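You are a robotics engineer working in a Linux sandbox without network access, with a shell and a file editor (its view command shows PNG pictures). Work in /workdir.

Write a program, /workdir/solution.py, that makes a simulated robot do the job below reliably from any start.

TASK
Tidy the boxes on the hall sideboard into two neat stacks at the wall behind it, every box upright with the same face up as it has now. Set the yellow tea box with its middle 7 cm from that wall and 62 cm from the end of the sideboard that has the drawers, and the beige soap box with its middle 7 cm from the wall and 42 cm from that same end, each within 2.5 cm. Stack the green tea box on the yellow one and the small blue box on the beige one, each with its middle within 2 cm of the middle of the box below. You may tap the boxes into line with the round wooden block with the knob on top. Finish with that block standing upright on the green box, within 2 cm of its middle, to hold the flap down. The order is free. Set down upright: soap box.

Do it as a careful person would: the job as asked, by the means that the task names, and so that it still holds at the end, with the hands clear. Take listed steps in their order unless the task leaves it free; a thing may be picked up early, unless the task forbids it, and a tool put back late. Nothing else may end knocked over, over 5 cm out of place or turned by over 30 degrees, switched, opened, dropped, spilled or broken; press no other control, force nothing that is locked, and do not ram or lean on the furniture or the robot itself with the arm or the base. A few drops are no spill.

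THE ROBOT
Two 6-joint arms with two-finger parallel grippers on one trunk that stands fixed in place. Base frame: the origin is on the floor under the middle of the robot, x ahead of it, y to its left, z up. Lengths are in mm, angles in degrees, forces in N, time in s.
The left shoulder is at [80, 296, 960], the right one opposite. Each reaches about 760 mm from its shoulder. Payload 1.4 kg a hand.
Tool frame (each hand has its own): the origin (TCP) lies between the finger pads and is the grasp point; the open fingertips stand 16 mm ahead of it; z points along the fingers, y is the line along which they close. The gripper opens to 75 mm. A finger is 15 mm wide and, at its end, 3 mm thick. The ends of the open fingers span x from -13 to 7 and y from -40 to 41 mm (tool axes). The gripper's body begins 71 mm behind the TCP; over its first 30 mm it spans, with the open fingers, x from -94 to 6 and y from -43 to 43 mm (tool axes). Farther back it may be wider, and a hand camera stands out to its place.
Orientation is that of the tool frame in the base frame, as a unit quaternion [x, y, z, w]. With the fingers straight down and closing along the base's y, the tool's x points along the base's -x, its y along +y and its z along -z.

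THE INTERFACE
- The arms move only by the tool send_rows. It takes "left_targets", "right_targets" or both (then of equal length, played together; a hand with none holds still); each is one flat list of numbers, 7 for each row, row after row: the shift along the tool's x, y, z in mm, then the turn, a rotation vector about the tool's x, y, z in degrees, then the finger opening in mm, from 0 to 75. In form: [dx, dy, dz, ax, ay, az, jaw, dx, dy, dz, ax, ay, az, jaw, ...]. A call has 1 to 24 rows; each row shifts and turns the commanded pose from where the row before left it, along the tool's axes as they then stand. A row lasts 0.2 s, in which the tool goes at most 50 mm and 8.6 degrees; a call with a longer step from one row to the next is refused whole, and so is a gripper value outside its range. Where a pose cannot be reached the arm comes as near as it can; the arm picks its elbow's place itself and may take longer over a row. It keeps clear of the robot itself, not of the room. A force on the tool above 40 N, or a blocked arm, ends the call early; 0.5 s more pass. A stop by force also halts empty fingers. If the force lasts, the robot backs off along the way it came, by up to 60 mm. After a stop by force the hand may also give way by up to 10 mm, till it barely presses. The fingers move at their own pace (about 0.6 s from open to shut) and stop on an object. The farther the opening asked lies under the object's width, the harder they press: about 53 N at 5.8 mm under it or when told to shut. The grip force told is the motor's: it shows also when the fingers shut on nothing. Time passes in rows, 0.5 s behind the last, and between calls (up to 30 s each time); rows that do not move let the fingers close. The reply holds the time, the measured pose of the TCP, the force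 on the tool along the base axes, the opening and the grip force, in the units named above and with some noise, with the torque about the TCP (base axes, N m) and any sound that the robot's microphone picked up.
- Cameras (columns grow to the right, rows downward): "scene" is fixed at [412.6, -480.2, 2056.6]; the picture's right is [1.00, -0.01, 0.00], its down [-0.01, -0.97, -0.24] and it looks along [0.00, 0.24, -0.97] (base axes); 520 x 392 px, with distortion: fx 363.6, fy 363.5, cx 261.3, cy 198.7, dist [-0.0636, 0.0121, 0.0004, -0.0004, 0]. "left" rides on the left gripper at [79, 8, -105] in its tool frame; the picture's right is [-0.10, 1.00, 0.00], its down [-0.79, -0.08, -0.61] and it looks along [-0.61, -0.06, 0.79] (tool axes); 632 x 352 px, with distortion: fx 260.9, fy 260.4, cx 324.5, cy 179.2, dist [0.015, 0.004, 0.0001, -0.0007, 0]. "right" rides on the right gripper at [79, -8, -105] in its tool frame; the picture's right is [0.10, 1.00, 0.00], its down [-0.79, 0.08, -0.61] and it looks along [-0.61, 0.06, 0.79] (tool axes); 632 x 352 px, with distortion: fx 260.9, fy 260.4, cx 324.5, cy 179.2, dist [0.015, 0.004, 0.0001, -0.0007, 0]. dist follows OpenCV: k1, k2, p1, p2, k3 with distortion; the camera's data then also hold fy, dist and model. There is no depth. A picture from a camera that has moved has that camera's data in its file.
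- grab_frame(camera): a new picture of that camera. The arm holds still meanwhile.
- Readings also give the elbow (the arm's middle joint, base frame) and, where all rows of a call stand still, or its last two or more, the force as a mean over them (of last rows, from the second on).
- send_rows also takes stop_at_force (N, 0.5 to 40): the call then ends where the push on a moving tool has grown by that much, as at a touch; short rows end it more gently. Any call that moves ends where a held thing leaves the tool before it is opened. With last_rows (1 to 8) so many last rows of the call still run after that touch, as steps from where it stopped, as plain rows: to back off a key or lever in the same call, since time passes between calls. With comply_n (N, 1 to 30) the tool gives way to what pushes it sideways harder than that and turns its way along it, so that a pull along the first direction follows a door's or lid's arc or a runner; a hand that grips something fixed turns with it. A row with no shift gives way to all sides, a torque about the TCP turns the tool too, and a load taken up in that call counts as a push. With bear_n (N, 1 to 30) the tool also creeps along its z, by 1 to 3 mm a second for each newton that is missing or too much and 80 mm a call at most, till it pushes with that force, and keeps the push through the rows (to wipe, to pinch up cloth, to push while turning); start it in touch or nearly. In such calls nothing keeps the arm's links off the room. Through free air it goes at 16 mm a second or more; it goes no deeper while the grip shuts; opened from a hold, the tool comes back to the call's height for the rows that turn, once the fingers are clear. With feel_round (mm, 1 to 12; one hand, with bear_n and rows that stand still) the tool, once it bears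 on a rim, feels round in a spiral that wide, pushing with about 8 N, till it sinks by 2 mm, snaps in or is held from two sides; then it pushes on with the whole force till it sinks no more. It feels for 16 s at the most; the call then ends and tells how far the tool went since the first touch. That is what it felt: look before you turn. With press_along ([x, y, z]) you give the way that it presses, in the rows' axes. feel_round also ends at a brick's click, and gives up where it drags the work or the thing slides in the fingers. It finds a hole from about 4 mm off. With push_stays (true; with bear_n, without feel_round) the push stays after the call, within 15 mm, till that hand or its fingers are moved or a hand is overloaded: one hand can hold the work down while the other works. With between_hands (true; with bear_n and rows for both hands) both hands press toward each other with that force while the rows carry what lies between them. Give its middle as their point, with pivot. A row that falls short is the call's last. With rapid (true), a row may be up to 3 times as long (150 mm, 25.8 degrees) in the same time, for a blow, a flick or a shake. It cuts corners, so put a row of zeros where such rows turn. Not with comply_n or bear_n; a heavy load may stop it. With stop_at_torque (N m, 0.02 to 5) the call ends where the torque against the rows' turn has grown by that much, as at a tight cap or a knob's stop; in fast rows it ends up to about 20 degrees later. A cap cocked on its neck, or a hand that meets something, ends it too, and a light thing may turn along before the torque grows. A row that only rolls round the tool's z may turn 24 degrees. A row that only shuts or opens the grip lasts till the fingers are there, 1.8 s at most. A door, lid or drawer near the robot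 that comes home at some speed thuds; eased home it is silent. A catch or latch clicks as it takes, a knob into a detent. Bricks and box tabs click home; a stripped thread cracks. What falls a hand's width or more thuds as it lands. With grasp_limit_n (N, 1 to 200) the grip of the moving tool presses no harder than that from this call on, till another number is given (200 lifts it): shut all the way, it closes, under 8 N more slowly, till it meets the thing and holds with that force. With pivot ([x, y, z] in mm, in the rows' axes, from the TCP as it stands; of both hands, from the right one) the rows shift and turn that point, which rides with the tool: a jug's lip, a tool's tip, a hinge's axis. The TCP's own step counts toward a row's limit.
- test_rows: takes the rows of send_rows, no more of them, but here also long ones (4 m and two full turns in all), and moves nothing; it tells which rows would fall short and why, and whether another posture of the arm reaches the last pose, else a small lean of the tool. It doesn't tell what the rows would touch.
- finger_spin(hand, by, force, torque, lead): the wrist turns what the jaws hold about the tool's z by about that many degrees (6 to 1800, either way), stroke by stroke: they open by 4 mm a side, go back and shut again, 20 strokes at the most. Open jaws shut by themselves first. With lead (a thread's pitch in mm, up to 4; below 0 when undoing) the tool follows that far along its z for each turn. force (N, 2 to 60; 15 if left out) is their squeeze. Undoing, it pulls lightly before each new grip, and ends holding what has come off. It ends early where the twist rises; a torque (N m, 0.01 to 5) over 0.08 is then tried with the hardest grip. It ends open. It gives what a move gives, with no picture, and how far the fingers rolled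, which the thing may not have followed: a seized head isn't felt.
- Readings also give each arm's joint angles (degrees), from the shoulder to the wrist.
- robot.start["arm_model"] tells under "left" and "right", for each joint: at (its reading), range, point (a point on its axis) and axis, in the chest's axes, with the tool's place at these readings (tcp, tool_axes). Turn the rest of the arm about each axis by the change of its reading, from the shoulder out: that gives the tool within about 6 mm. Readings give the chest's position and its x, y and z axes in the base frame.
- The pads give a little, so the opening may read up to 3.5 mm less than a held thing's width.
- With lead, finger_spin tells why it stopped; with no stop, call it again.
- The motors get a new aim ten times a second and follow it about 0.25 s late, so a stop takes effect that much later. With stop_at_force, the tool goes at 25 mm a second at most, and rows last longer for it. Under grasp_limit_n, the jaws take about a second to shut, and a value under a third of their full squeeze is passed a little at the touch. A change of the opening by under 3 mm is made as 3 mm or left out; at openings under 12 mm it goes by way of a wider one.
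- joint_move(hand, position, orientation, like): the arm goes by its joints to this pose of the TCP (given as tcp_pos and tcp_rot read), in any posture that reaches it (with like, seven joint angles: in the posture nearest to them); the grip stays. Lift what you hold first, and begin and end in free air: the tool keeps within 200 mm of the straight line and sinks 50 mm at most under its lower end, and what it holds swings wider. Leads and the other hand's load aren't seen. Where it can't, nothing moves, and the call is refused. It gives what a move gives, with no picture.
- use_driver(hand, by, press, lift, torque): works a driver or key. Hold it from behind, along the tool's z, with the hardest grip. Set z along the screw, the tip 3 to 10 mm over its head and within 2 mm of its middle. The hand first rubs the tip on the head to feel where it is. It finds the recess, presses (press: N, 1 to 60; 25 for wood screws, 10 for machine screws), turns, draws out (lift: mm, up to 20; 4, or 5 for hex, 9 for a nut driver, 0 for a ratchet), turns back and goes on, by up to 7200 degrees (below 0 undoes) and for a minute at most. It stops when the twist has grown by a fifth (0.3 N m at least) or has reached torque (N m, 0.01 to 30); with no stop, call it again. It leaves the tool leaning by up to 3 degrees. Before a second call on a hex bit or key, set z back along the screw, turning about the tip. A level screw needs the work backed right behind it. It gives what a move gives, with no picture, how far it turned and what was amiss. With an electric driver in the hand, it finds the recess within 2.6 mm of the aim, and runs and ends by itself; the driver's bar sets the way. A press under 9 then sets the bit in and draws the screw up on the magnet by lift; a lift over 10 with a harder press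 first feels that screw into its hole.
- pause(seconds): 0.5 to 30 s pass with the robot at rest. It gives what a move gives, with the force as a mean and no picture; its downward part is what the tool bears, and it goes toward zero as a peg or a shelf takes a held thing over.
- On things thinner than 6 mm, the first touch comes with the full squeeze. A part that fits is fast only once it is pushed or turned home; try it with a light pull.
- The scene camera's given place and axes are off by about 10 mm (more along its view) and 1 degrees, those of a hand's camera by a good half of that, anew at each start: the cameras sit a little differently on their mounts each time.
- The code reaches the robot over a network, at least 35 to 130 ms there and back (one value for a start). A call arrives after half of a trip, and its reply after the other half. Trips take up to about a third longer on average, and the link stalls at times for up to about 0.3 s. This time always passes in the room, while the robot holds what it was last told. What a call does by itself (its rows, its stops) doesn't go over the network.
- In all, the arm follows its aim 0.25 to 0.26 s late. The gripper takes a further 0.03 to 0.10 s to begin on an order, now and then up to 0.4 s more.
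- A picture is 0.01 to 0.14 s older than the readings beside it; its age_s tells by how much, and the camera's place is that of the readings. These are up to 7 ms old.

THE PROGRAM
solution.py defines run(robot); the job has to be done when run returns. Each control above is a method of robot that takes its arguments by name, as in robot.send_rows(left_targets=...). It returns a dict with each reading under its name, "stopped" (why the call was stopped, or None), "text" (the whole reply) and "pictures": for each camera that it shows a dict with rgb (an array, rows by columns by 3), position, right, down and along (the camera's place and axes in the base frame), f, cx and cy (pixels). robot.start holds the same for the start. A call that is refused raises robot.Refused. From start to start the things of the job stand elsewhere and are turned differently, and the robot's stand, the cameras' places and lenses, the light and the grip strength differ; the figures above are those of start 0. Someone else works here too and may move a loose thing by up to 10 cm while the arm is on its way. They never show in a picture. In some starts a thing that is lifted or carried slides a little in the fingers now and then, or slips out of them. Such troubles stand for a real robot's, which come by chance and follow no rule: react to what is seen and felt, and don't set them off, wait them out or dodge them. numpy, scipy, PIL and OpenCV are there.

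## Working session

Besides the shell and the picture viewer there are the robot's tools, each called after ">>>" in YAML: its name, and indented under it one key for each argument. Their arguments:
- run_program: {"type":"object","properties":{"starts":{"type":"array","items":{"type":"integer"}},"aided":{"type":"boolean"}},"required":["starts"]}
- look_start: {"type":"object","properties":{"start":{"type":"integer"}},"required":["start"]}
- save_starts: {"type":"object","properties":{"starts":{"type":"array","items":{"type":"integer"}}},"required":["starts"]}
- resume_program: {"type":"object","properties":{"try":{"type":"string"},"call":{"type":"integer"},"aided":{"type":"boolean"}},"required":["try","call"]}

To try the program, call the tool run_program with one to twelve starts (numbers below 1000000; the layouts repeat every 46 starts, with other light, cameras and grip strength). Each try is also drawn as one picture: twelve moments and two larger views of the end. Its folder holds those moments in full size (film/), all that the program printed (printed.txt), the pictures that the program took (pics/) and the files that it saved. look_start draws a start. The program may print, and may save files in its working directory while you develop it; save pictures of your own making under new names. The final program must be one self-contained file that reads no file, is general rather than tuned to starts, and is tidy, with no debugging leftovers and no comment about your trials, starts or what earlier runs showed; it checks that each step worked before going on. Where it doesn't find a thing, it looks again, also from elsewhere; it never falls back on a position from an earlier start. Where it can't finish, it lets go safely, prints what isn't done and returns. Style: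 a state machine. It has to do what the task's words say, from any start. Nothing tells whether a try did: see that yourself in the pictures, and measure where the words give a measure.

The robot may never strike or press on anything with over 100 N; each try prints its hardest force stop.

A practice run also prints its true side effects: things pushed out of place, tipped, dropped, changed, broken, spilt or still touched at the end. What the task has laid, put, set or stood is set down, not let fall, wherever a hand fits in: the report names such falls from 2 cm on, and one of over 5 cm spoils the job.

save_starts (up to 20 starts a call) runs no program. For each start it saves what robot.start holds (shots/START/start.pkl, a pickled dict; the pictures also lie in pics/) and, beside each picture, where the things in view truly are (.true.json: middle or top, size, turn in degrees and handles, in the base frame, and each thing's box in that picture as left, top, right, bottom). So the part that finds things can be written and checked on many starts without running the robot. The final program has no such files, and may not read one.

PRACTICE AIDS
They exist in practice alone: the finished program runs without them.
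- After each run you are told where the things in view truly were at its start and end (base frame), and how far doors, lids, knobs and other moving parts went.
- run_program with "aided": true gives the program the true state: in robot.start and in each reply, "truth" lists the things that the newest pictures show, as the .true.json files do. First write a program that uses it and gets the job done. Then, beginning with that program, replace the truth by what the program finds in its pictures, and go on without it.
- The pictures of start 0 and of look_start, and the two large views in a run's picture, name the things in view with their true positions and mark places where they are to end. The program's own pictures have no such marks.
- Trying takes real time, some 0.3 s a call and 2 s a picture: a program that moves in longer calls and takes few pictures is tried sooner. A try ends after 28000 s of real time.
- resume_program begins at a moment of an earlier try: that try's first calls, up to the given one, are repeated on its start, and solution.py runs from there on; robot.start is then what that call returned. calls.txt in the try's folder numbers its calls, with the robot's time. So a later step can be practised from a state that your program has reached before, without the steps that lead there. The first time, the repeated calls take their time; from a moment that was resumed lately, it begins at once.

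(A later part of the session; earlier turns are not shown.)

```bash
cd /workdir && cat src/40_planner.py
```

```text
# -------------------------------------------------------------------- planning

HOVER = 18.0        # a carried thing stays this high above what it passes
DETOUR = 6.0        # the cost that is worth one more pick and place


def crowding(gap, wanted=10.0):
    """A cost that grows as a gap falls short of the wanted one."""
    return 3 * (np.clip(wanted - gap, 0, wanted) / wanted) ** 2


@dataclass
class Grips:
    """Tool poses in a thing's axes, each with three straight ways out and a cost."""
    tools: np.ndarray
    leads: np.ndarray
    cost: np.ndarray

    def __getitem__(self, which):
        return Grips(self.tools[which], self.leads[which], self.cost[which])

    @classmethod
    def at(cls, thing, tools):
        back = -tools[:, :3, 2]
        level = np.cross(Z, tools[:, :3, 1])
        ways = np.stack([back, Z + 0.3 * level, 0.4 * Z + level], 1)
        ways /= norm(ways, axis=2, keepdims=True)
        lengths = np.arange(40.0, 141.0, 10.0)
        fingers = apply(tools, hand_balls(0.0)[:24, :3])
        gaps = thing.shape_distance(fingers[:, None, None]
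                                    + ways[:, :, None, None] * lengths[:, None, None]).min(3)
        leads = ways * lengths[np.minimum((gaps < 20).sum(2), len(lengths) - 1)][..., None]
        pad = apply(tools, np.array([[-3.0, 0, 6]]))[:, 0]
        bite, depth = thing.half[0] + pad[:, 0], thing.size[2] - pad[:, 2]
        hand = hand_balls(thing.opening if thing.cornered else thing.waist + 10)
        gap = (thing.shape_distance(apply(tools, hand[:, :3])) - hand[:, 3]).min(1)
        grips = cls(tools, leads, np.where(gap > 1, crowding(gap, 5), np.inf))
        grips.cost += (np.exp((12 - bite) / 4) + 12 * np.exp(-depth / 12)
                       + (0.5 + 10 * thing.mass) * (tools[:, 0, 3] / 35) ** 2
                       + (yaw_of(tools) / 10) ** 2 + crowding(grips.pitch(), 42))
        return grips

    @classmethod
    def of(cls, thing, skews=(0.0,)):
        """All sound grips; a skewed one turns the thing a little as it shuts."""
        pitches = np.r_[0:36:3, 36:91:6]
        pitch, back, height, skew = np.array(list(itertools.product(
            pitches, thing.backs, thing.heights, skews)), float).T
        grips = cls.at(thing, pointing(np.c_[-back, 0 * back, height], skew, pitch))
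        return grips[np.isfinite(grips.cost)]

    def pitch(self):
        return np.degrees(np.arcsin(np.clip(-self.tools[:, 2, 2], -1, 1))).round()

    def shortlist(self, cost, each):
        """Indices of the cheapest few grips of each pitch, the cheapest first."""
        order = np.argsort(cost)[:np.isfinite(cost).sum()]
        pitch = self.pitch()[order]
        return order[np.tril(pitch == pitch[:, None]).sum(1) <= each]


@dataclass
class Stance:
    """How a hand takes or leaves a thing: the thing's pose, the tool's and its way out."""
    pose: np.ndarray
    tool: np.ndarray
    lead: np.ndarray

    def outside(self):
        return shift(self.lead) @ self.tool


@dataclass
class Move:
    arm: Kinematics
    thing: Thing
    pick: Stance
    put: Stance
    cost: float
    delivers: bool              # it ends at the thing's goal
    way: np.ndarray = None

    def grip(self):
        return inv(self.put.pose) @ self.put.tool

    def swept(self):
        """Centres and radii of the balls that the hand and the thing pass through."""
        poses = np.concatenate([line(a, b, 30) for a, b in
                                zip([self.pick.pose, *self.way], [*self.way, self.put.pose])])
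        tools = np.concatenate([poses @ self.grip()] + [line(stance.tool, stance.outside(), 30)
                                                        for stance in (self.pick, self.put)])
        centres, radii = self.arm.balls(tools, self.thing.opening)
        skin = apply(poses, self.thing.skin()).reshape(-1, 3)
        centres = np.vstack([*centres, skin])
        radii = np.r_[np.tile(radii, len(tools)), np.full(len(skin), 6.0)]
        low = centres[:, 2] - radii < TOP + 130
        return centres[low], radii[low]


class Planner:
    """Chooses the next pick and place, and the ways there."""

    def __init__(self, room, things, arms, ignored=(), margin=1.0):
        self.room, self.things, self.arms = room, things, arms
        self.ignored, self.margin = ignored, margin

    def others(self, thing=None):
        return [t for t in self.things
                if t is not thing and t.pose is not None and t not in self.ignored]

    def loose(self):
        return [t for t in self.others() if not self.room.in_place(t)]

    def fixtures(self, arm):
        return [self.room] + [a for a in self.arms if a is not arm]

    def rate(self, arm, tools, opening, things, cargo=None):
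        """The cost of each of several series of tool poses; cargo is points in tool axes."""
        cost = arm.strain(tools, self.margin).max(1)
        able = np.isfinite(cost)
        centres, radii = arm.balls(tools[able], opening)
        for obstacle in self.fixtures(arm) + things:
            gap = (obstacle.distance(centres) - radii).min((1, 2), initial=np.inf)
            if cargo is not None and obstacle in things:
                load = obstacle.distance(apply(tools[able], cargo))
                gap = np.minimum(gap, load.min((1, 2), initial=np.inf) - 6)
            cost[able] += np.where(gap < 4 * (self.margin - 1), np.inf, crowding(gap))
        return cost

    def stances(self, arm, thing, poses, grips, things):
        """For each pose of the thing and each grip the least cost, and a maker of that stance."""
        turned = poses[:, None] @ spin(2, thing.spins)
        tools = turned[:, None] @ grips.tools[:, None]
        leads = np.einsum("psij,gkj->pgski", turned[..., :3, :3], grips.leads)
        costs = arm.strain(tools, self.margin)[..., None] + np.zeros(3)
        able = np.isfinite(costs)
        offsets = leads[able][:, None] * np.array([0, 0, 0.5, 1])[:, None]
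        offsets[:, 1] = HOVER * Z
        trials = shift(offsets) @ tools[np.nonzero(able)[:3]][:, None]
        costs[able] = self.rate(arm, trials, thing.opening, things)
        costs += (0, 0.7, 1.5)

        def stance(p, g):
            s, k = np.unravel_index(costs[p, g].argmin(), costs.shape[2:])
            return Stance(turned[p, s], tools[p, g, s], leads[p, g, s, k])
        return costs.min((2, 3)), stance

    def goals(self, thing):
        """Poses at the thing's goal and their costs; some of its tolerance may buy reach."""
        if thing.support is None:
            short, yaw = np.array([(4, 0), (8, 0), (12, 0), (16, 0), (12, 10), (12, -10),
                                   (16, 10), (16, -10), (16, 20), (16, -20)], float).T
            short = np.maximum(short, self.setback())
        else:
            short = np.array([0.0, 4.0, 8.0, 11.0])
            yaw = yaw_of(thing.support.pose) if self.room.in_place(thing.support) else 0.0
        cost = (short / 8) ** 2 + (0 if thing.support else 0.8 * abs(yaw))
        return standing(self.room.goal(thing) - short[:, None] * X, yaw), cost

    def setback(self):
        """How much farther from the wall the stacks must stand for the block to get on top."""
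        block = self.things[-1]
        knob = self.room.goal(block) + (block.heights[1] + HOVER) * Z
        for setback in (4.0, 8.0, 12.0):
            knob[0] = self.room.wall - FROM_WALL - setback
            tools = pointing(knob, np.array(block.spins), 12 if setback < 10 else 0)
            if any(np.isfinite(arm.strain(tools)).any() for arm in self.arms):
                return setback
        return 16.0

    def moves(self, thing, grips, targets, target_cost, delivers):
        """The cheapest moves of the thing to each of the targets, the cheapest first."""
        found = []
        for arm in self.arms:
            cost, pick = self.stances(arm, thing, thing.pose[None], grips, self.others(thing))
            cost = cost[0] + grips.cost
            chosen = grips.shortlist(cost, 12 if delivers else 2)
            total, put = self.stances(arm, thing, targets, grips[chosen], self.others(thing))
            total += cost[chosen] + target_cost[:, None]
            found += [Move(arm, thing, pick(0, chosen[g]), put(p, g), total[p, g], delivers)
                      for p in range(len(targets))
                      for g in grips[chosen].shortlist(total[p], 1)[:3]]
        return sorted(found, key=lambda move: move.cost)

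    def deliveries(self, thing):
        return self.moves(thing, Grips.of(thing), *self.goals(thing), delivers=True)

    def parkings(self, thing, spots, cost):
        return self.moves(thing, Grips.of(thing, thing.skews), spots, cost, delivers=False)

    def free_spots(self, thing, kept_clear=()):
        """Poses on the sideboard clear of the other things and of some moves, and their costs."""
        room = self.room
        x, y = np.meshgrid(np.arange(room.wall - DEPTH + thing.half[0] + 20, room.wall - 150, 25),
                           np.arange(room.end - LENGTH + 100, room.end - 80, 30))
        places = np.c_[x.ravel(), y.ravel(), np.full(x.size, TOP)]
        skin = thing.skin() + places[:, None]
        gap = np.min([t.distance(skin).min(1) for t in self.others(thing)], 0, initial=500)
        for centres, radii in (move.swept() for move in kept_clear):
            gap = np.minimum(gap, (thing.shape_distance(centres - places[:, None]) - radii).min(1))
        cost = (crowding(gap, 50) + norm(places - place_of(thing.pose), axis=1) / 90
                + norm(places - room.goal(thing), axis=1) / 150)
        for other in self.loose():
            if other is not thing and other.support is None:
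                aside = abs(places[:, 1] - room.goal(other)[1]) - thing.half[1]
                cost += crowding(aside - 40, 40)
        return standing(places[gap > 18]), cost[gap > 18]

    def handy_spots(self, thing, kept_clear=()):
        """The best free spots, their costs, and the least cost of going on from any to the goal."""
        spots, cost = self.free_spots(thing, kept_clear)
        grips = Grips.of(thing)
        goals, goal_cost = self.goals(thing)
        placed = [t for t in self.others(thing) if self.room.in_place(t)]
        onward = np.full(len(spots), 50.0)
        for arm in self.arms:
            put = self.stances(arm, thing, goals, grips, placed)[0] + goal_cost[:, None]
            put = put.min(0) + grips.cost
            chosen = grips.shortlist(put, 1)[:5]
            pick = self.stances(arm, thing, spots, grips[chosen], self.others(thing))[0]
            onward = np.minimum(onward, (pick + put[chosen]).min(1, initial=np.inf))
        best = np.argsort(cost + onward)[:50]
        return spots[best], (cost + onward)[best], onward.min(initial=50.0)

    def route(self, arm, thing, grip, start, end):
        """The cheapest way to carry a thing, as its poses, and the cost; low ways are cheap.

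        The way ends above the goal; the pose before that is short of the stack.
        """
        lifted, above = place_of(start), place_of(end) + HOVER * Z
        gate = above - end[:3, 0] * (thing.size[0] + 25) * (end[2, 3] > TOP + 10)
        yaws = yaw_of(start) + wrap(yaw_of(end) - yaw_of(start)) * np.array([0, 1])
        ways = []
        for height, dx, dy, turned in itertools.product(
                (0, 75, 105, 150), (0, -60, 60, -120, 120), (0, -70, 70), (0.5, 0, 1)):
            level = max(TOP + HOVER + height, lifted[2])
            via = (lifted + gate)[:2] / 2 + (dx, dy)
            ways.append([(*lifted, yaws[0]), (*lifted[:2], level, yaws[0]),
                         (*via, level, np.interp(turned, (0, 1), yaws)),
                         (*gate[:2], max(level, gate[2]), yaws[1]),
                         (*gate, yaws[1]), (*above, yaws[1])])
        ways = np.array(ways)
        legs = norm(np.diff(ways[..., :3], axis=1), axis=2)
        drop = (ways[:, 1:, 2] + ways[:, :-1, 2]) / 2 - TOP
        prices = (legs * (1 + drop / 25)).sum(1) / 500
        best = (None, np.inf)
        for i in np.argsort(prices.round(3), kind="stable"):
            if prices[i] > best[1]:
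                break
            points = np.vstack([np.linspace(a, b, int(norm((b - a) * (1, 1, 1, 2)) / 14) + 2)
                                for a, b in zip(ways[i], ways[i, 1:])])
            tools = standing(points[:, :3], points[:, 3]) @ grip
            cost = prices[i] + self.rate(arm, tools[None], thing.waist, self.others(thing),
                                         apply(inv(grip), thing.skin()))[0]
            if cost < best[1]:
                best = (standing(ways[i, :, :3], ways[i, :, 3]), cost)
        return best

    def transit(self, arm, start, end, opening):
        """Joint angles along a clear way of the empty hand between two tool poses, or None."""
        obstacles = self.fixtures(arm) + self.others()
        best = (None, np.inf)
        for rise, back in ((0, 0), (40, 0), (20, 60), (80, 0), (80, 60), (130, 0), (130, 100)):
            for first, last in ((0, 1), (1, 0), (1, 1)) if rise else ((0, 0),):
                offset = np.array([-back, 0, rise])
                leave = line(start, shift(first * offset) @ start)
                arrive = line(shift(last * offset) @ end, end)
                if not np.isfinite(arm.strain(np.r_[leave[2:], arrive], 0.3)).all():
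                    continue
                leave, arrive = arm.joints_for(leave), arm.joints_for(arrive)
                joints = np.r_[leave, np.linspace(leave[-1], arrive[0], 30), arrive]
                centres, radii = arm.balls(arm.tool_at(joints), opening)
                gaps = np.min([(o.distance(centres) - radii).min(1) for o in obstacles], 0)
                cost = crowding(gaps, 30).sum() / 3 + (rise + back) * (first + last) / 150
                if gaps.min() > min(4, gaps[0] - 1, gaps[-1] - 1) and cost < best[1]:
                    best = (joints, cost)
        return best[0]

    def workable(self, moves):
        """The best of the first few moves that have clear ways."""
        best = None
        for move in moves[:12]:
            if best and move.cost > best.cost - 2:
                break
            arm, thing, pick = move.arm, move.thing, move.pick
            move.way, price = self.route(arm, thing, move.grip(),
                                         shift(HOVER * Z) @ pick.pose, move.put.pose)
            move.cost += price
            if move.cost < (best.cost if best else np.inf) and self.transit(
                    arm, arm.tool_at(arm.home), pick.outside(), thing.opening) is not None:
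                best = move
        return best

    def unhindered(self, options):
        """The best move if no loose thing were in the way."""
        planner = Planner(self.room, self.things, self.arms, self.loose(), self.margin)
        return planner.workable(options(planner))

    def arrange(self, options, kept_clear=()):
        """The best of some moves or, if that pays, one that clears the way for them."""
        move = self.workable(options(self))
        ideal = self.unhindered(options)
        if ideal is None or len(kept_clear) > 1 or move and move.cost < ideal.cost + DETOUR:
            return move
        kept_clear = (*kept_clear, ideal)
        centres, radii = ideal.swept()
        gaps = {t: (t.distance(centres) - radii).min() for t in self.loose()
                if all(t is not m.thing for m in kept_clear)}
        for thing in sorted(gaps, key=gaps.get):
            if gaps[thing] < 8:
                spots, cost, _ = self.handy_spots(thing, kept_clear)
                aside = self.arrange(lambda p: p.parkings(thing, spots, cost), kept_clear)
                if aside:
                    return aside
        return move

    def next_move(self):
        """A move that puts a thing in place or that makes this possible, or None."""
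        for thing in reversed(self.loose()):
            if thing.pose[2, 3] > TOP + 20 and any(t.bears(thing) for t in self.loose()):
                spots, cost, _ = self.handy_spots(thing)
                return self.arrange(lambda p: p.parkings(thing, spots, cost))
        for thing in self.loose():
            if thing.support and not self.room.in_place(thing.support):
                continue
            ideal = self.unhindered(lambda p: p.deliveries(thing))
            spots, cost, onward = self.handy_spots(thing)
            move = None
            if (ideal.cost if ideal else 50) > onward + DETOUR + 2:
                move = self.arrange(lambda p: p.parkings(thing, spots, cost))
            move = move or self.arrange(lambda p: p.deliveries(thing))
            if move:
                return move
        return None


    def onward(self, move, grip):
        """The rest of a move for the grip as it truly is, else a way to a free spot, or None.

        The thing may lean a little if the hand cannot keep it upright.
        """
        arm, thing = move.arm, move.thing
        leans = np.array([0, 3, -3, 6, -6])
        grips = Grips.at(thing, shift(place_of(grip)) @ spin(1, leans) @ shift(-place_of(grip)) @ grip)
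        start = standing(place_of(thing.pose), yaw_of(thing.pose))
        spots, spot_cost = self.free_spots(thing)
        options = [(np.r_[spots, [shift((TOP - start[2, 3]) * Z) @ start]], np.r_[spot_cost, 8], False)]
        if not move.delivers:
            options.insert(0, (move.put.pose[None], np.zeros(1), False))
        elif thing.support is None or self.room.in_place(thing.support):
            options.insert(0, (*self.goals(thing), True))
        for targets, target_cost, delivers in options:
            cost, put = self.stances(arm, thing, targets, grips, self.others(thing))
            cost += target_cost[:, None] + 0.4 * abs(leans)
            for best in np.argsort(cost, None)[:min(np.isfinite(cost).sum(), 10)]:
                p, g = np.unravel_index(best, cost.shape)
                way, price = self.route(arm, thing, grips.tools[g], start, put(p, g).pose)
                if way is not None:
                    return Move(arm, thing, move.pick, put(p, g), cost[p, g] + price, delivers, way)
        return None
```

```bash
cd /workdir && cat src/50_vision.py
```

```text
# ------------------------------------------------- fitting outlines to a picture

class View:
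    """A picture, its lens and its edges."""
    DIRECTIONS = 12

    def __init__(self, picture):
        self.lens = picture
        u, _, v = np.linalg.svd(np.array([picture[k] for k in ("right", "down", "along")]).T)
        self.pose = shift(picture["position"])
        self.pose[:3, :3] = u @ v
        rgb = cv2.GaussianBlur(np.asarray(picture["rgb"], np.float32), (0, 0), 0.7)
        self.rows, self.columns = rgb.shape[:2]
        r, g, b = np.moveaxis(np.log(rgb + 8), 2, 0)
        self.colour = np.dstack([r - g, b - g, (r + g + b) / 3])
        r, g, b = np.moveaxis(rgb / 255, 2, 0)
        self.light = (r + g + b) / 3
        level = cv2.GaussianBlur(self.light, (0, 0), 4)[..., None] + 0.15
        tones = np.dstack([2 * (r - g), 1.5 * (b - g), self.light])
        self.dx = cv2.Sobel(tones, -1, 1, 0, scale=1 / 8) / level
        self.dy = cv2.Sobel(tones, -1, 0, 1, scale=1 / 8) / level
        self.edge_distance = self.distances_to_edges()

    def distances_to_edges(self):
        """For each direction, how far each pixel is from an edge that runs so."""
        a = (self.dx ** 2 - self.dy ** 2).sum(2)
        b = 2 * (self.dx * self.dy).sum(2)
        angle, size = np.arctan2(b, a) / 2, 2000 * np.hypot(a, b) ** 0.5
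        edges = cv2.Canny((size * np.cos(angle)).astype(np.int16),
                          (size * np.sin(angle)).astype(np.int16), 40, 80, L2gradient=True) > 0
        runs = [edges & (abs(np.cos(angle - k * np.pi / self.DIRECTIONS)) > 0.966)
                for k in range(self.DIRECTIONS)]
        return np.stack([cv2.distanceTransform((~run).astype(np.uint8), cv2.DIST_L2, 3)
                         for run in runs])

    def project(self, points, camera):
        lens = self.lens
        k1, k2, p1, p2, k3 = lens.get("dist", np.zeros(5))
        local = (points - place_of(camera)) @ camera[:3, :3]
        x, y = (np.clip(local[..., i] / np.maximum(local[..., 2], 1), -2, 2) for i in (0, 1))
        r = x * x + y * y
        gain = 1 + r * (k1 + r * (k2 + r * k3))
        x, y = (x * gain + 2 * p1 * x * y + p2 * (r + 2 * x * x),
                y * gain + 2 * p2 * x * y + p1 * (r + 2 * y * y))
        return np.stack([lens["f"] * x + lens["cx"],
                         lens.get("fy", lens["f"]) * y + lens["cy"]], -1)

    def inside(self, pixels, border=2):
        return ((pixels > border) & (pixels < (self.columns - 1 - border,
                                               self.rows - 1 - border))).all(-1)

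    @staticmethod
    def sample(image, pixels):
        """The image at a table of pixels."""
        return cv2.remap(image, pixels.astype(np.float32), None, cv2.INTER_LINEAR,
                         borderMode=cv2.BORDER_REPLICATE)

    def nearest_edges(self, pixels, normals, reach):
        """How far along each normal a like edge lies, and how clear it is (0 to 1)."""
        steps = np.arange(-reach - 1, reach + 2)
        probes = pixels[:, None] + normals[:, None] * steps[:, None]
        dx, dy = self.sample(self.dx, probes), self.sample(self.dy, probes)
        nx, ny = normals.T[..., None, None]
        power = np.maximum(norm(dx * nx + dy * ny, axis=2) - norm(dy * nx - dx * ny, axis=2), 0)
        before, at, after = power[:, :-2], power[:, 1:-1], power[:, 2:]
        merit = (np.minimum(at, 0.08) * ((at >= before) & (at > after))
                 * np.exp(-0.5 * (steps[1:-1] / reach) ** 2))
        best = np.arange(len(pixels)), merit.argmax(1)
        a, b, c = before[best], at[best], after[best]
        fine = np.clip(0.5 * (a - c) / np.minimum(a - 2 * b + c, -1e-9), -0.5, 0.5)
        return steps[best[1] + 1] + fine, np.clip((b - 0.012) / 0.03, 0, 1) * (merit[best] > 0)


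@dataclass
class Body:
    """Solids at a pose. Each column of spread is a twist by which the pose may be off."""
    solids: list
    pose: np.ndarray
    spread: np.ndarray = field(default_factory=lambda: np.zeros((6, 0)))

    def hides(self, eye, points, grow):
        back = inv(self.pose)
        eye, points = apply(back, eye[None])[0], apply(back, points)
        return np.any([solid.hides(eye, points, grow) for solid in self.solids], 0)


def spread_of(*sigmas):
    """Independent doubts about x, y, z and the turns about them."""
    return np.diag(np.array(sigmas, float))[:, np.nonzero(sigmas)[0]]


@dataclass
class Fit:
    """The outcome of a fit; the lists begin with the camera, the counts with the first body."""
    score: float
    poses: list
    steps: list
    covariances: list
    found: np.ndarray
    sought: np.ndarray

    def share(self, index):
        """The part of a body's visible outline that lies on edges of the picture."""
        return self.found[index] / (self.sought[index] + 3)


class Outlines:
    """Moves a camera and some bodies, within their doubts, till the outlines fit a view."""
    TRUST = 0.15    # neighbouring edge points err alike, so each counts for less than one

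    def __init__(self, view, camera, bodies, screens=(), spacing=5):
        self.view, self.movers, self.screens = view, [camera, *bodies], list(screens)
        self.spacing = spacing
        cuts = np.cumsum([0] + [mover.spread.shape[1] for mover in self.movers])
        self.slots = [slice(a, b) for a, b in zip(cuts, cuts[1:])]
        self.size = cuts[-1]

    def poses(self, state):
        return [nudge(m.pose, m.spread @ state[slot]) for m, slot in zip(self.movers, self.slots)]

    def edge_points(self, camera, bodies, spacing):
        """Points on the visible edges, their directions and the bodies that own them."""
        eye, parts = place_of(camera), []
        for index, body in enumerate(bodies):
            local_eye = apply(inv(body.pose), eye[None])[0]
            ends = apply(body.pose, np.vstack([s.visible_edges(local_eye) for s in body.solids]))
            runs = ends[:, 1] - ends[:, 0]
            counts = (norm(runs, axis=1) * self.view.lens["f"] / spacing
                      / np.maximum(norm(ends.mean(1) - eye, axis=1), 100))
            marks = np.r_[0, np.cumsum(counts)]
            ticks = np.arange(0.5, marks[-1])
            edge = np.searchsorted(marks, ticks) - 1
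            points = ends[edge, 0] + runs[edge] * ((ticks - marks[edge]) / counts[edge])[:, None]
            parts.append(np.c_[points, runs[edge], np.full(len(edge), index)])
        rows = np.vstack(parts)
        rows = rows[self.view.inside(self.view.project(rows[:, :3], camera))
                    & ((rows[:, :3] - eye) @ camera[:3, 2] > 30)]
        for body, grow in [(b, -0.5) for b in bodies] + [(s, 2.0) for s in self.screens]:
            rows = rows[~body.hides(eye, rows[:, :3], grow)]
        return rows[:, :3], rows[:, 3:6], rows[:, 6].astype(int)

    def linearise(self, state, spacing):
        """Owners, pixels and normals of the edge points, and how the state moves the pixels."""
        camera, *poses = self.poses(state)
        bodies = [Body(mover.solids, pose) for mover, pose in zip(self.movers[1:], poses)]
        points, runs, owners = self.edge_points(camera, bodies, spacing)
        pixels = self.view.project(points, camera)
        slope = 10 * np.stack([self.view.project(points + axis / 10, camera) - pixels
                               for axis in np.eye(3)], -1)
        normals = np.einsum("nij,nj->ni", slope, runs)[:, ::-1] * (-1, 1)
        normals /= norm(normals, axis=1)[:, None] + 1e-9
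        blocks = []
        for index, (mover, pose) in enumerate(zip(self.movers, [camera, *poses])):
            turn = np.radians(np.cross((points - place_of(pose))[:, None], slope))
            sign = (owners == index - 1)[:, None, None] if index else -1
            blocks.append(sign * np.concatenate([slope, turn], -1) @ mover.spread)
        return owners, pixels, normals, np.concatenate(blocks, -1)

    def search(self):
        """Promising states, found by ever closer random trials."""
        view, random = self.view, np.random.default_rng(0)
        owners, pixels, normals, motion = self.linearise(np.zeros(self.size), 2 * self.spacing)
        if len(pixels) < 4:
            return []
        angles = np.arctan2(normals[:, 1], normals[:, 0])
        lanes = np.round(angles * view.DIRECTIONS / np.pi).astype(int) % view.DIRECTIONS
        weights = 1 / np.sqrt(np.bincount(owners)[owners] + 10.0)
        motion = motion.reshape(-1, self.size)
        gains, modes = np.linalg.eigh(motion.T @ motion / len(pixels))
        gains = np.sqrt(np.maximum(gains, 1e-9))
        trials = np.vstack([np.zeros(self.size), 1.2 * random.normal(size=(3000, self.size))])
        for blur in np.geomspace(np.clip(norm(gains) / 3, 2.5, 12), 2, 5):
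            moved = np.round(pixels + (trials @ motion.T).reshape(len(trials), -1, 2)).astype(int)
            gaps = view.edge_distance[lanes, np.clip(moved[..., 1], 0, view.rows - 1),
                                      np.clip(moved[..., 0], 0, view.columns - 1)]
            merit = (np.where(view.inside(moved, 0), np.exp(-gaps / blur), 0.25) @ weights
                     / weights.sum() - 0.002 * (trials ** 2).sum(1))
            rest, seeds = trials[np.argsort(-merit)[:600]], []
            while len(rest) and len(seeds) < 40:
                seeds.append(rest[0])
                rest = rest[norm((rest - rest[0]) @ modes * gains, axis=1) > blur]
            jitter = random.normal(size=(50 * len(seeds), self.size))
            trials = np.vstack([seeds, np.repeat(seeds, 50, 0)
                                + jitter * np.minimum(0.7 * blur / gains, 0.6) @ modes.T])
        return seeds

    def refine(self, state):
        """Pull the outlines from a state onto the nearest edges."""
        for reach in (8, 5, 3, 2, 2):
            owners, pixels, normals, motion = self.linearise(state, self.spacing)
            if len(pixels) < 6:
                return None
            motion = np.einsum("ni,nij->nj", normals, motion)
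            offsets, clarity = self.view.nearest_edges(pixels, normals, reach)
            step = np.zeros(self.size)
            for _ in range(6):
                misfit = (offsets - motion @ step) / (0.4 * reach)
                weights = clarity / (1 + misfit ** 2) ** 2 / (reach / 2) ** 2
                gain = motion.T @ (weights[:, None] * motion)
                step = np.linalg.solve(gain + np.eye(self.size),
                                       motion.T @ (weights * offsets) - state)
            state = state + step
        hits = clarity * (abs(offsets - motion @ step) < 1.2)
        covariance = inv(self.TRUST * gain + np.eye(self.size))
        count = len(self.movers) - 1
        return Fit(hits.sum() / (len(hits) + 10) - 0.002 * state @ state, self.poses(state),
                   [state[slot] for slot in self.slots],
                   [covariance[slot, slot] for slot in self.slots],
                   np.bincount(owners, hits, count), np.bincount(owners, None, count))

    def fit(self, tries=5):
        """The best fit, or None if hardly anything is in view."""
        fits = [self.refine(state) for state in self.search()[:tries]]
        return max(filter(None, fits), key=lambda fit: fit.score, default=None)
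```

```bash
cd /workdir && cat src/60_scene.py src/70_arm.py
```

```text
# ---------------------------------------------------------- finding the things

BOARD = [Solid(corners((-DEPTH, -LENGTH, -0.1), (-2, 0, 0)))]


def board_of(room):
    return Body(BOARD, shift((room.wall, room.end, TOP)))


class Overview:
    """A picture of the sideboard from a known camera pose; screens hide parts of it."""
    CELL = 3.0
    PROOF = 0.6         # the least proof that a thing is there
    UNSEEN = 0.7        # what it counts for that a hidden thing was there before
    COLOUR_DOUBT = np.array([0.16, 0.3, 0.25])

    def __init__(self, view, camera, screens, room=None):
        self.view, self.camera, self.screens, self.room = view, camera, screens, room

    def plan_view(self, low, high, level):
        """A grid of points at one level, their colours, and which of them are in the picture."""
        x, y = np.meshgrid(*(np.arange(a, b, self.CELL) for a, b in zip(low, high)), indexing="ij")
        points = np.dstack([x, y, np.full(x.shape, level)])
        pixels = self.view.project(points, self.camera)
        return points, self.view.sample(self.view.colour, pixels), self.view.inside(pixels)

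    def find_sideboard(self):
        """Fix the room and the camera's pose by the rectangle that is redder than all round it."""
        points, colour, seen = self.plan_view((100, -1200), (1100, 1200), TOP)
        redness = cv2.GaussianBlur(colour[..., 0] - colour[..., 1], (0, 0), 3)
        cells = int(DEPTH / self.CELL), int(LENGTH / self.CELL)
        merit = 0
        for axis in (0, 1):
            size = (cells[1], 1) if axis == 0 else (1, cells[0])
            rise = cv2.boxFilter(np.gradient(redness, axis=axis) * seen, -1, size, normalize=False)
            merit += np.roll(rise, cells[axis] // 2, axis) - np.roll(rise, -cells[axis] // 2, axis)
        middle = points[np.unravel_index(merit.argmax(), merit.shape)]
        board = board_of(Room(middle[0] + DEPTH / 2, middle[1] + LENGTH / 2))
        board.spread = spread_of(15, 15, 0, 0, 0, 0)
        camera = Body([], self.camera, spread_of(8, 8, 25, 1.2, 1.2, 1.2))
        fit = Outlines(self.view, camera, [board], self.screens, spacing=3).fit()
        if fit and fit.score > 0.3:
            self.camera, self.room = fit.poses[0], Room(*place_of(fit.poses[1])[:2])

    def board_view(self, level):
        room = self.room
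        return self.plan_view((room.wall - DEPTH - 30, room.end - LENGTH),
                              (room.wall + 15, room.end), level)

    @cached_property
    def wood(self):
        _, colour, seen = self.board_view(TOP)
        return np.median(colour[seen], 0)

    def likeness(self, thing, colour):
        """How well colours match the thing's top, from 0 to 1."""
        off = (colour - self.wood - thing.colour) / self.COLOUR_DOUBT
        return (1 / (1 + ((off ** 2).sum(-1) / 4) ** 2)).astype(np.float32)

    def candidates(self, thing, below, others):
        """Free poses on the sideboard or on a thing at which a like patch lies, the best first."""
        level = below.height() if below else TOP
        points, colour, seen = self.board_view(level + thing.face_height)
        likeness = self.likeness(thing, colour) * seen
        feet = points - thing.face_height * Z
        free = below.distance(feet) < 3 if below else np.ones(seen.shape, bool)
        for other in others:
            free &= other.distance(feet + 20 * Z) > 5
        cells = np.arange(-26, 27) * self.CELL
        grid = np.dstack([*np.meshgrid(cells, cells, indexing="ij"),
                          np.full((len(cells),) * 2, thing.face_height - 15)])
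        yaws, maps = np.arange(0, 180, 10 if thing.cornered else 180), []
        for yaw in yaws:
            gap = thing.shape_distance(grid @ spin(2, yaw)[:3, :3])
            inner, ring = gap < 0, (gap > 3) & (gap < 12)
            off_wall = feet[..., 0] + grid[inner, 0].max() < self.room.wall + 6
            maps.append(cv2.filter2D(likeness, -1, inner / inner.sum() - 0.7 * ring / ring.sum())
                        * (free & off_wall))
        merit, turn = np.max(maps, 0), np.argmax(maps, 0)
        poses = []
        while len(poses) < 4 and merit.max() > 0.15:
            best = np.unravel_index(merit.argmax(), merit.shape)
            poses.append(standing(feet[best], yaws[turn[best]]))
            merit[norm(points - points[best], axis=2) < 30] = 0
        return poses

    def check(self, thing, pose, others):
        """Fit the thing near a pose: the fitted pose, and the proof (None if it is hidden)."""
        screens = self.screens + [Body(t.solids, t.pose) for t in others]
        body = Body(thing.solids, pose, spread_of(4, 4, 0, 0, 0, 5))
        points = apply(pose, thing.face())
        shown = ~np.any([s.hides(place_of(self.camera), points, 3) for s in screens], 0)
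        shown &= self.view.inside(self.view.project(points, self.camera))
        if shown.mean() < 0.3:
            return pose, None
        fit = Outlines(self.view, Body([], self.camera), [body], screens, spacing=1.5).fit(tries=2)
        if fit is None:
            return pose, None
        pixels = self.view.project(apply(fit.poses[1], thing.face()[shown]), self.camera)
        likeness = self.likeness(thing, self.view.sample(self.view.colour, pixels[None]))
        return fit.poses[1], float(np.sqrt(likeness.mean() * fit.share(0)))

    def find(self, thing, others):
        """The thing's pose, where it was or elsewhere, or None."""
        best = (None, self.PROOF)
        if thing.pose is not None:
            pose, proof = self.check(thing, thing.pose, others)
            if any(thing.bears(t) for t in others):
                return pose if (proof or 0) > self.UNSEEN else thing.pose
            if proof is None or proof > self.PROOF:
                best = (pose, (proof or self.UNSEEN) + 0.03)
        if best[1] < 0.85:
            for below in [None] + [t for t in others if t is thing.support]:
                for pose in self.candidates(thing, below, others):
                    pose, proof = self.check(thing, pose, others)
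                    if (proof or 0) > best[1]:
                        best = (pose, proof)
        return best[0]


# --------------------------------------------------------- moving and looking

FINGERTIPS = np.array([(4.0, -39.7, 14.0), (4.0, 39.7, 14.0)])     # wide open, in tool axes
PALM = Solid(corners((-94, -52, -90), (8, 52, -60)))


class Interrupted(Exception):
    """A motion was stopped before its end."""


def read_pose(reply, name):
    pose = shift(reply[f"{name}_tcp_pos"])
    pose[:3, :3] = Rotation.from_quat(reply[f"{name}_tcp_rot"]).as_matrix()
    return pose


def stride(start, end):
    """The length of a step between two poses, with a degree counted as 6 mm."""
    twist = twist_between(start, end)
    return max(norm(twist[:3]), 6 * norm(twist[3:]))


class Arm(Kinematics):
    """One arm of the robot with its gripper and its camera."""
    DRIFT = np.r_[np.full(6, 0.1), np.full(3, 0.7), np.full(3, 0.3), np.zeros(6)]
    FRICTION = np.array([0.22, 0.5, 0.6, 0.45, 0.4, 0.3])     # how far a moving joint trails
    SOFTNESS = np.array([7, 7, 7, 45, 45, 45]) / 1000         # how far it gives, per kg mm

    def __init__(self, robot, name):
        camera = View(robot.start["pictures"][name]).pose
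        super().__init__(name, inv(read_pose(robot.start, name)) @ camera)
        self.robot = robot
        self.read(robot.start)
        self.command = self.joints
        self.opening = 75.0
        self.carry(0.0)

    def read(self, reply):
        self.joints = self.inverse(read_pose(reply, self.name))[0]
        self.width = reply[f"{self.name}_grip_width"]

    def tool(self):
        return self.tool_at(self.joints)

    def carry(self, mass, middle=(0, 0, 0)):
        """From now on allow for a load with its middle at a point in tool axes."""
        self.mass, self.middle, self.bias = mass, np.array([middle], float), np.zeros(6)

    def sag(self, joints):
        """How far each joint gives under the load."""
        trials = joints[..., None, :] + np.vstack([np.zeros(6), np.degrees(1e-4) * np.eye(6)])
        heights = apply(self.chain(trials)[2], self.middle)[..., 0, 2]
        return self.mass * self.SOFTNESS * (heights[..., :1] - heights[..., 1:]) / 1e-4

    def send(self, aims, **options):
        """Play the rows that lead the command through some joint angles."""
        path = [self.command]
        for aim in np.clip(aims, JOINT_LOW + 0.3, JOINT_HIGH - 0.3):
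            rows = int(stride(*self.chain(np.array([path[-1], aim]))[2]) / 44) + 1
            path += list(np.linspace(path[-1], aim, rows + 1)[1:])
        for first in range(0, len(path) - 1, 24):
            part = np.array(path[first:first + 25])
            poses = self.chain(part)[2]
            rows = [[*twist_between(np.eye(4), step), self.opening]
                    for step in inv(poses[:-1]) @ poses[1:]]
            reply = self.robot.send_rows(**{f"{self.name}_targets": np.ravel(rows).tolist()},
                                         **options)
            self.read(reply)
            self.command = self.joints if reply["stopped"] else part[-1]
            if reply["stopped"]:
                raise Interrupted(reply["stopped"])

    def follow(self, legs, pace):
        """Go along legs of joint angles at `pace` mm a row, easing in and out of each.

        The command leads each joint by its friction, and lets go of that lead at the end.
        """
        aims = [self.joints]
        for leg in legs:
            poses = self.chain(leg)[2]
            marks = np.cumsum([0] + [stride(a, b) + 1e-6 for a, b in zip(poses, poses[1:])])
            if marks[-1] > 0.5:
                speeds = np.ones(int(marks[-1] / pace) + 2)
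                speeds[[0, -1]] = 0.5
                ticks = np.cumsum(speeds) / speeds.sum() * marks[-1]
                aims += list(np.array([np.interp(ticks, marks, joint) for joint in leg.T]).T)
        aims = np.array(aims + aims[-1:] * 2)
        leads = np.zeros_like(aims)
        for i in range(1, len(aims) - 1):
            leads[i] = np.clip(leads[i - 1] + 3 * (aims[i] - aims[i - 1]),
                               -self.FRICTION, self.FRICTION)
        self.send((aims + leads - self.sag(aims) + self.bias)[1:])

    def move(self, tools, pace=20):
        """Go in straight lines through tool poses."""
        self.follow([self.joints_for(line(a, b)) for a, b in zip([self.tool(), *tools], tools)],
                    pace)

    def settle(self, tool, tolerance):
        """Close in on a pose to within a tolerance along the tool's axes."""
        for attempt in range(3):
            off = twist_between(np.eye(4), inv(tool) @ self.tool())
            if (abs(off[:3]) < tolerance).all() and norm(off[3:]) < 2:
                return
            if attempt:
                self.bias = np.clip(self.bias + 0.7 * (self.joints_for(tool) - self.joints), -2, 2)
            self.move([tool], pace=10)

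    def set_opening(self, opening, **options):
        self.opening = float(opening)
        self.send([self.command] * 2, **options)

    def rest(self):
        """From close by, take the home pose exactly, so that the command is known again."""
        home = self.chain(self.home)[2]
        self.read(self.robot.joint_move(
            hand=self.name, position=place_of(home).tolist(),
            orientation=Rotation.from_matrix(home[:3, :3]).as_quat().tolist()))
        self.command = self.home
        self.carry(0.0)

    def finger_screen(self, tool):
        fingers = [Solid([(x, side * (self.width / 2 + y), z) for z, back, thick in FINGER
                          for x in (back, 7) for y in (0, thick)]) for side in (-1, 1)]
        return Body(fingers + [PALM], tool)

    def screen(self):
        """The hand and the arm, which hide things from the other cameras."""
        centres, radii = self.balls(self.tool(), self.width)
        points = centres[:, None] + 0.75 * radii[:, None, None] * corners((-1,) * 3, (1,) * 3)
        upper = np.array([points[-1], points[-1] - centres[-1] + self.shoulder])
        parts = np.split(points, [36, len(points) - 5]) + [upper]
        return Body([Solid(part.reshape(-1, 3)) for part in parts], np.eye(4))

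    def picture(self):
        view = View(self.robot.grab_frame(camera=self.name)["pictures"][self.name])
        self.joints = self.inverse(view.pose @ inv(self.mount))[0]
        return view

    def slope(self, function):
        """How a function of the errors changes with each of them."""
        base = function(self.errors)
        return np.array([(function(self.errors + 0.01 * unit) - base) / 0.01
                         for unit in np.eye(len(self.errors))]).T

    def find_fingers(self, view):
        """Learn how the camera sits from the open fingertips, seen against the bright wall."""
        def expected(errors):
            return view.project(FINGERTIPS, nudge(self.mount, errors[12:])).ravel()
        dark = view.light < 0.5 * np.median(view.light[view.rows // 2:])
        _, labels = cv2.connectedComponents(
            cv2.morphologyEx(dark.astype(np.uint8), cv2.MORPH_OPEN, np.ones((3, 3))))
        pixels = np.argwhere(np.isin(labels, labels[-25]) & (labels > 0))[:, ::-1]
        seen = []
        for tip in expected(self.errors).reshape(2, 2):
            near = pixels[abs(pixels - tip).max(1) < 45]
            if len(near) == 0:
                return False
            seen += list(near[near[:, 1] < near[:, 1].min() + 5].mean(0))
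        slope = self.slope(expected)
        off = seen - expected(self.errors)
        weight = inv(slope @ self.covariance @ slope.T + 1.5 * np.eye(4))
        if off @ weight @ off > 25:
            return False
        gain = self.covariance @ slope.T @ weight
        self.errors = self.errors + gain @ off
        self.covariance = self.covariance - gain @ slope @ self.covariance
        return True

    def locate(self, view, room, things, held=None, sought=None):
        """Correct the arm's errors and the things' poses by a view.

        Gives, for each thing in view, the share of its outline that was found.
        """
        self.covariance = self.covariance + np.diag(self.DRIFT ** 2)
        root = np.linalg.cholesky(self.covariance)
        pose = self.camera_at(self.joints)
        slope = self.slope(lambda errors: twist_between(pose, self.camera_at(self.joints, errors)))
        bodies = [Body(t.solids, t.pose, spread_of(1.5, 1.5, 0, 0, 0, 1.5) * (1 + (t is sought)))
                  for t in things]
        screens = [self.finger_screen(self.tool())]
        if held:
            screens.append(Body(held.solids, held.pose))
        fit = Outlines(view, Body([], pose, slope @ root), bodies + [board_of(room)], screens).fit()
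        if fit is None or fit.score < 0.35 or fit.found.sum() < 30:
            return {}
        self.errors = self.errors + root @ fit.steps[0]
        self.covariance = root @ fit.covariances[0] @ root.T
        shares = {t: fit.share(i) for i, t in enumerate(things) if fit.sought[i] > 15}
        for thing, pose in zip(things, fit.poses[1:]):
            if shares.get(thing, 0) > 0.45:
                thing.pose = pose
        return shares

    def locate_held(self, view, thing, grip):
        """The tool's pose in the axes of the thing that it holds, or None if that isn't seen."""
        pose, best = inv(grip), None
        for doubt in (4, 12):
            turns = np.c_[Y * 0.9 * doubt, X * 0.7, Z * 0.7, pose[:3, 2]]
            spread = np.c_[spread_of(0.8 * doubt, 0.7, 0.8 * doubt, 0, 0, 0),
                           np.r_[np.cross(np.radians(turns.T), place_of(pose)).T, turns]]
            fit = Outlines(view, Body([], nudge(self.mount, self.errors[12:])),
                           [Body(thing.solids, pose, spread)], [self.finger_screen(np.eye(4))]).fit()
            if fit and fit.score > (best.score + 0.08 if best else 0.4):
                best = fit
            if best and best.score > 0.7:
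                break
        return inv(best.poses[1]) if best else None
```

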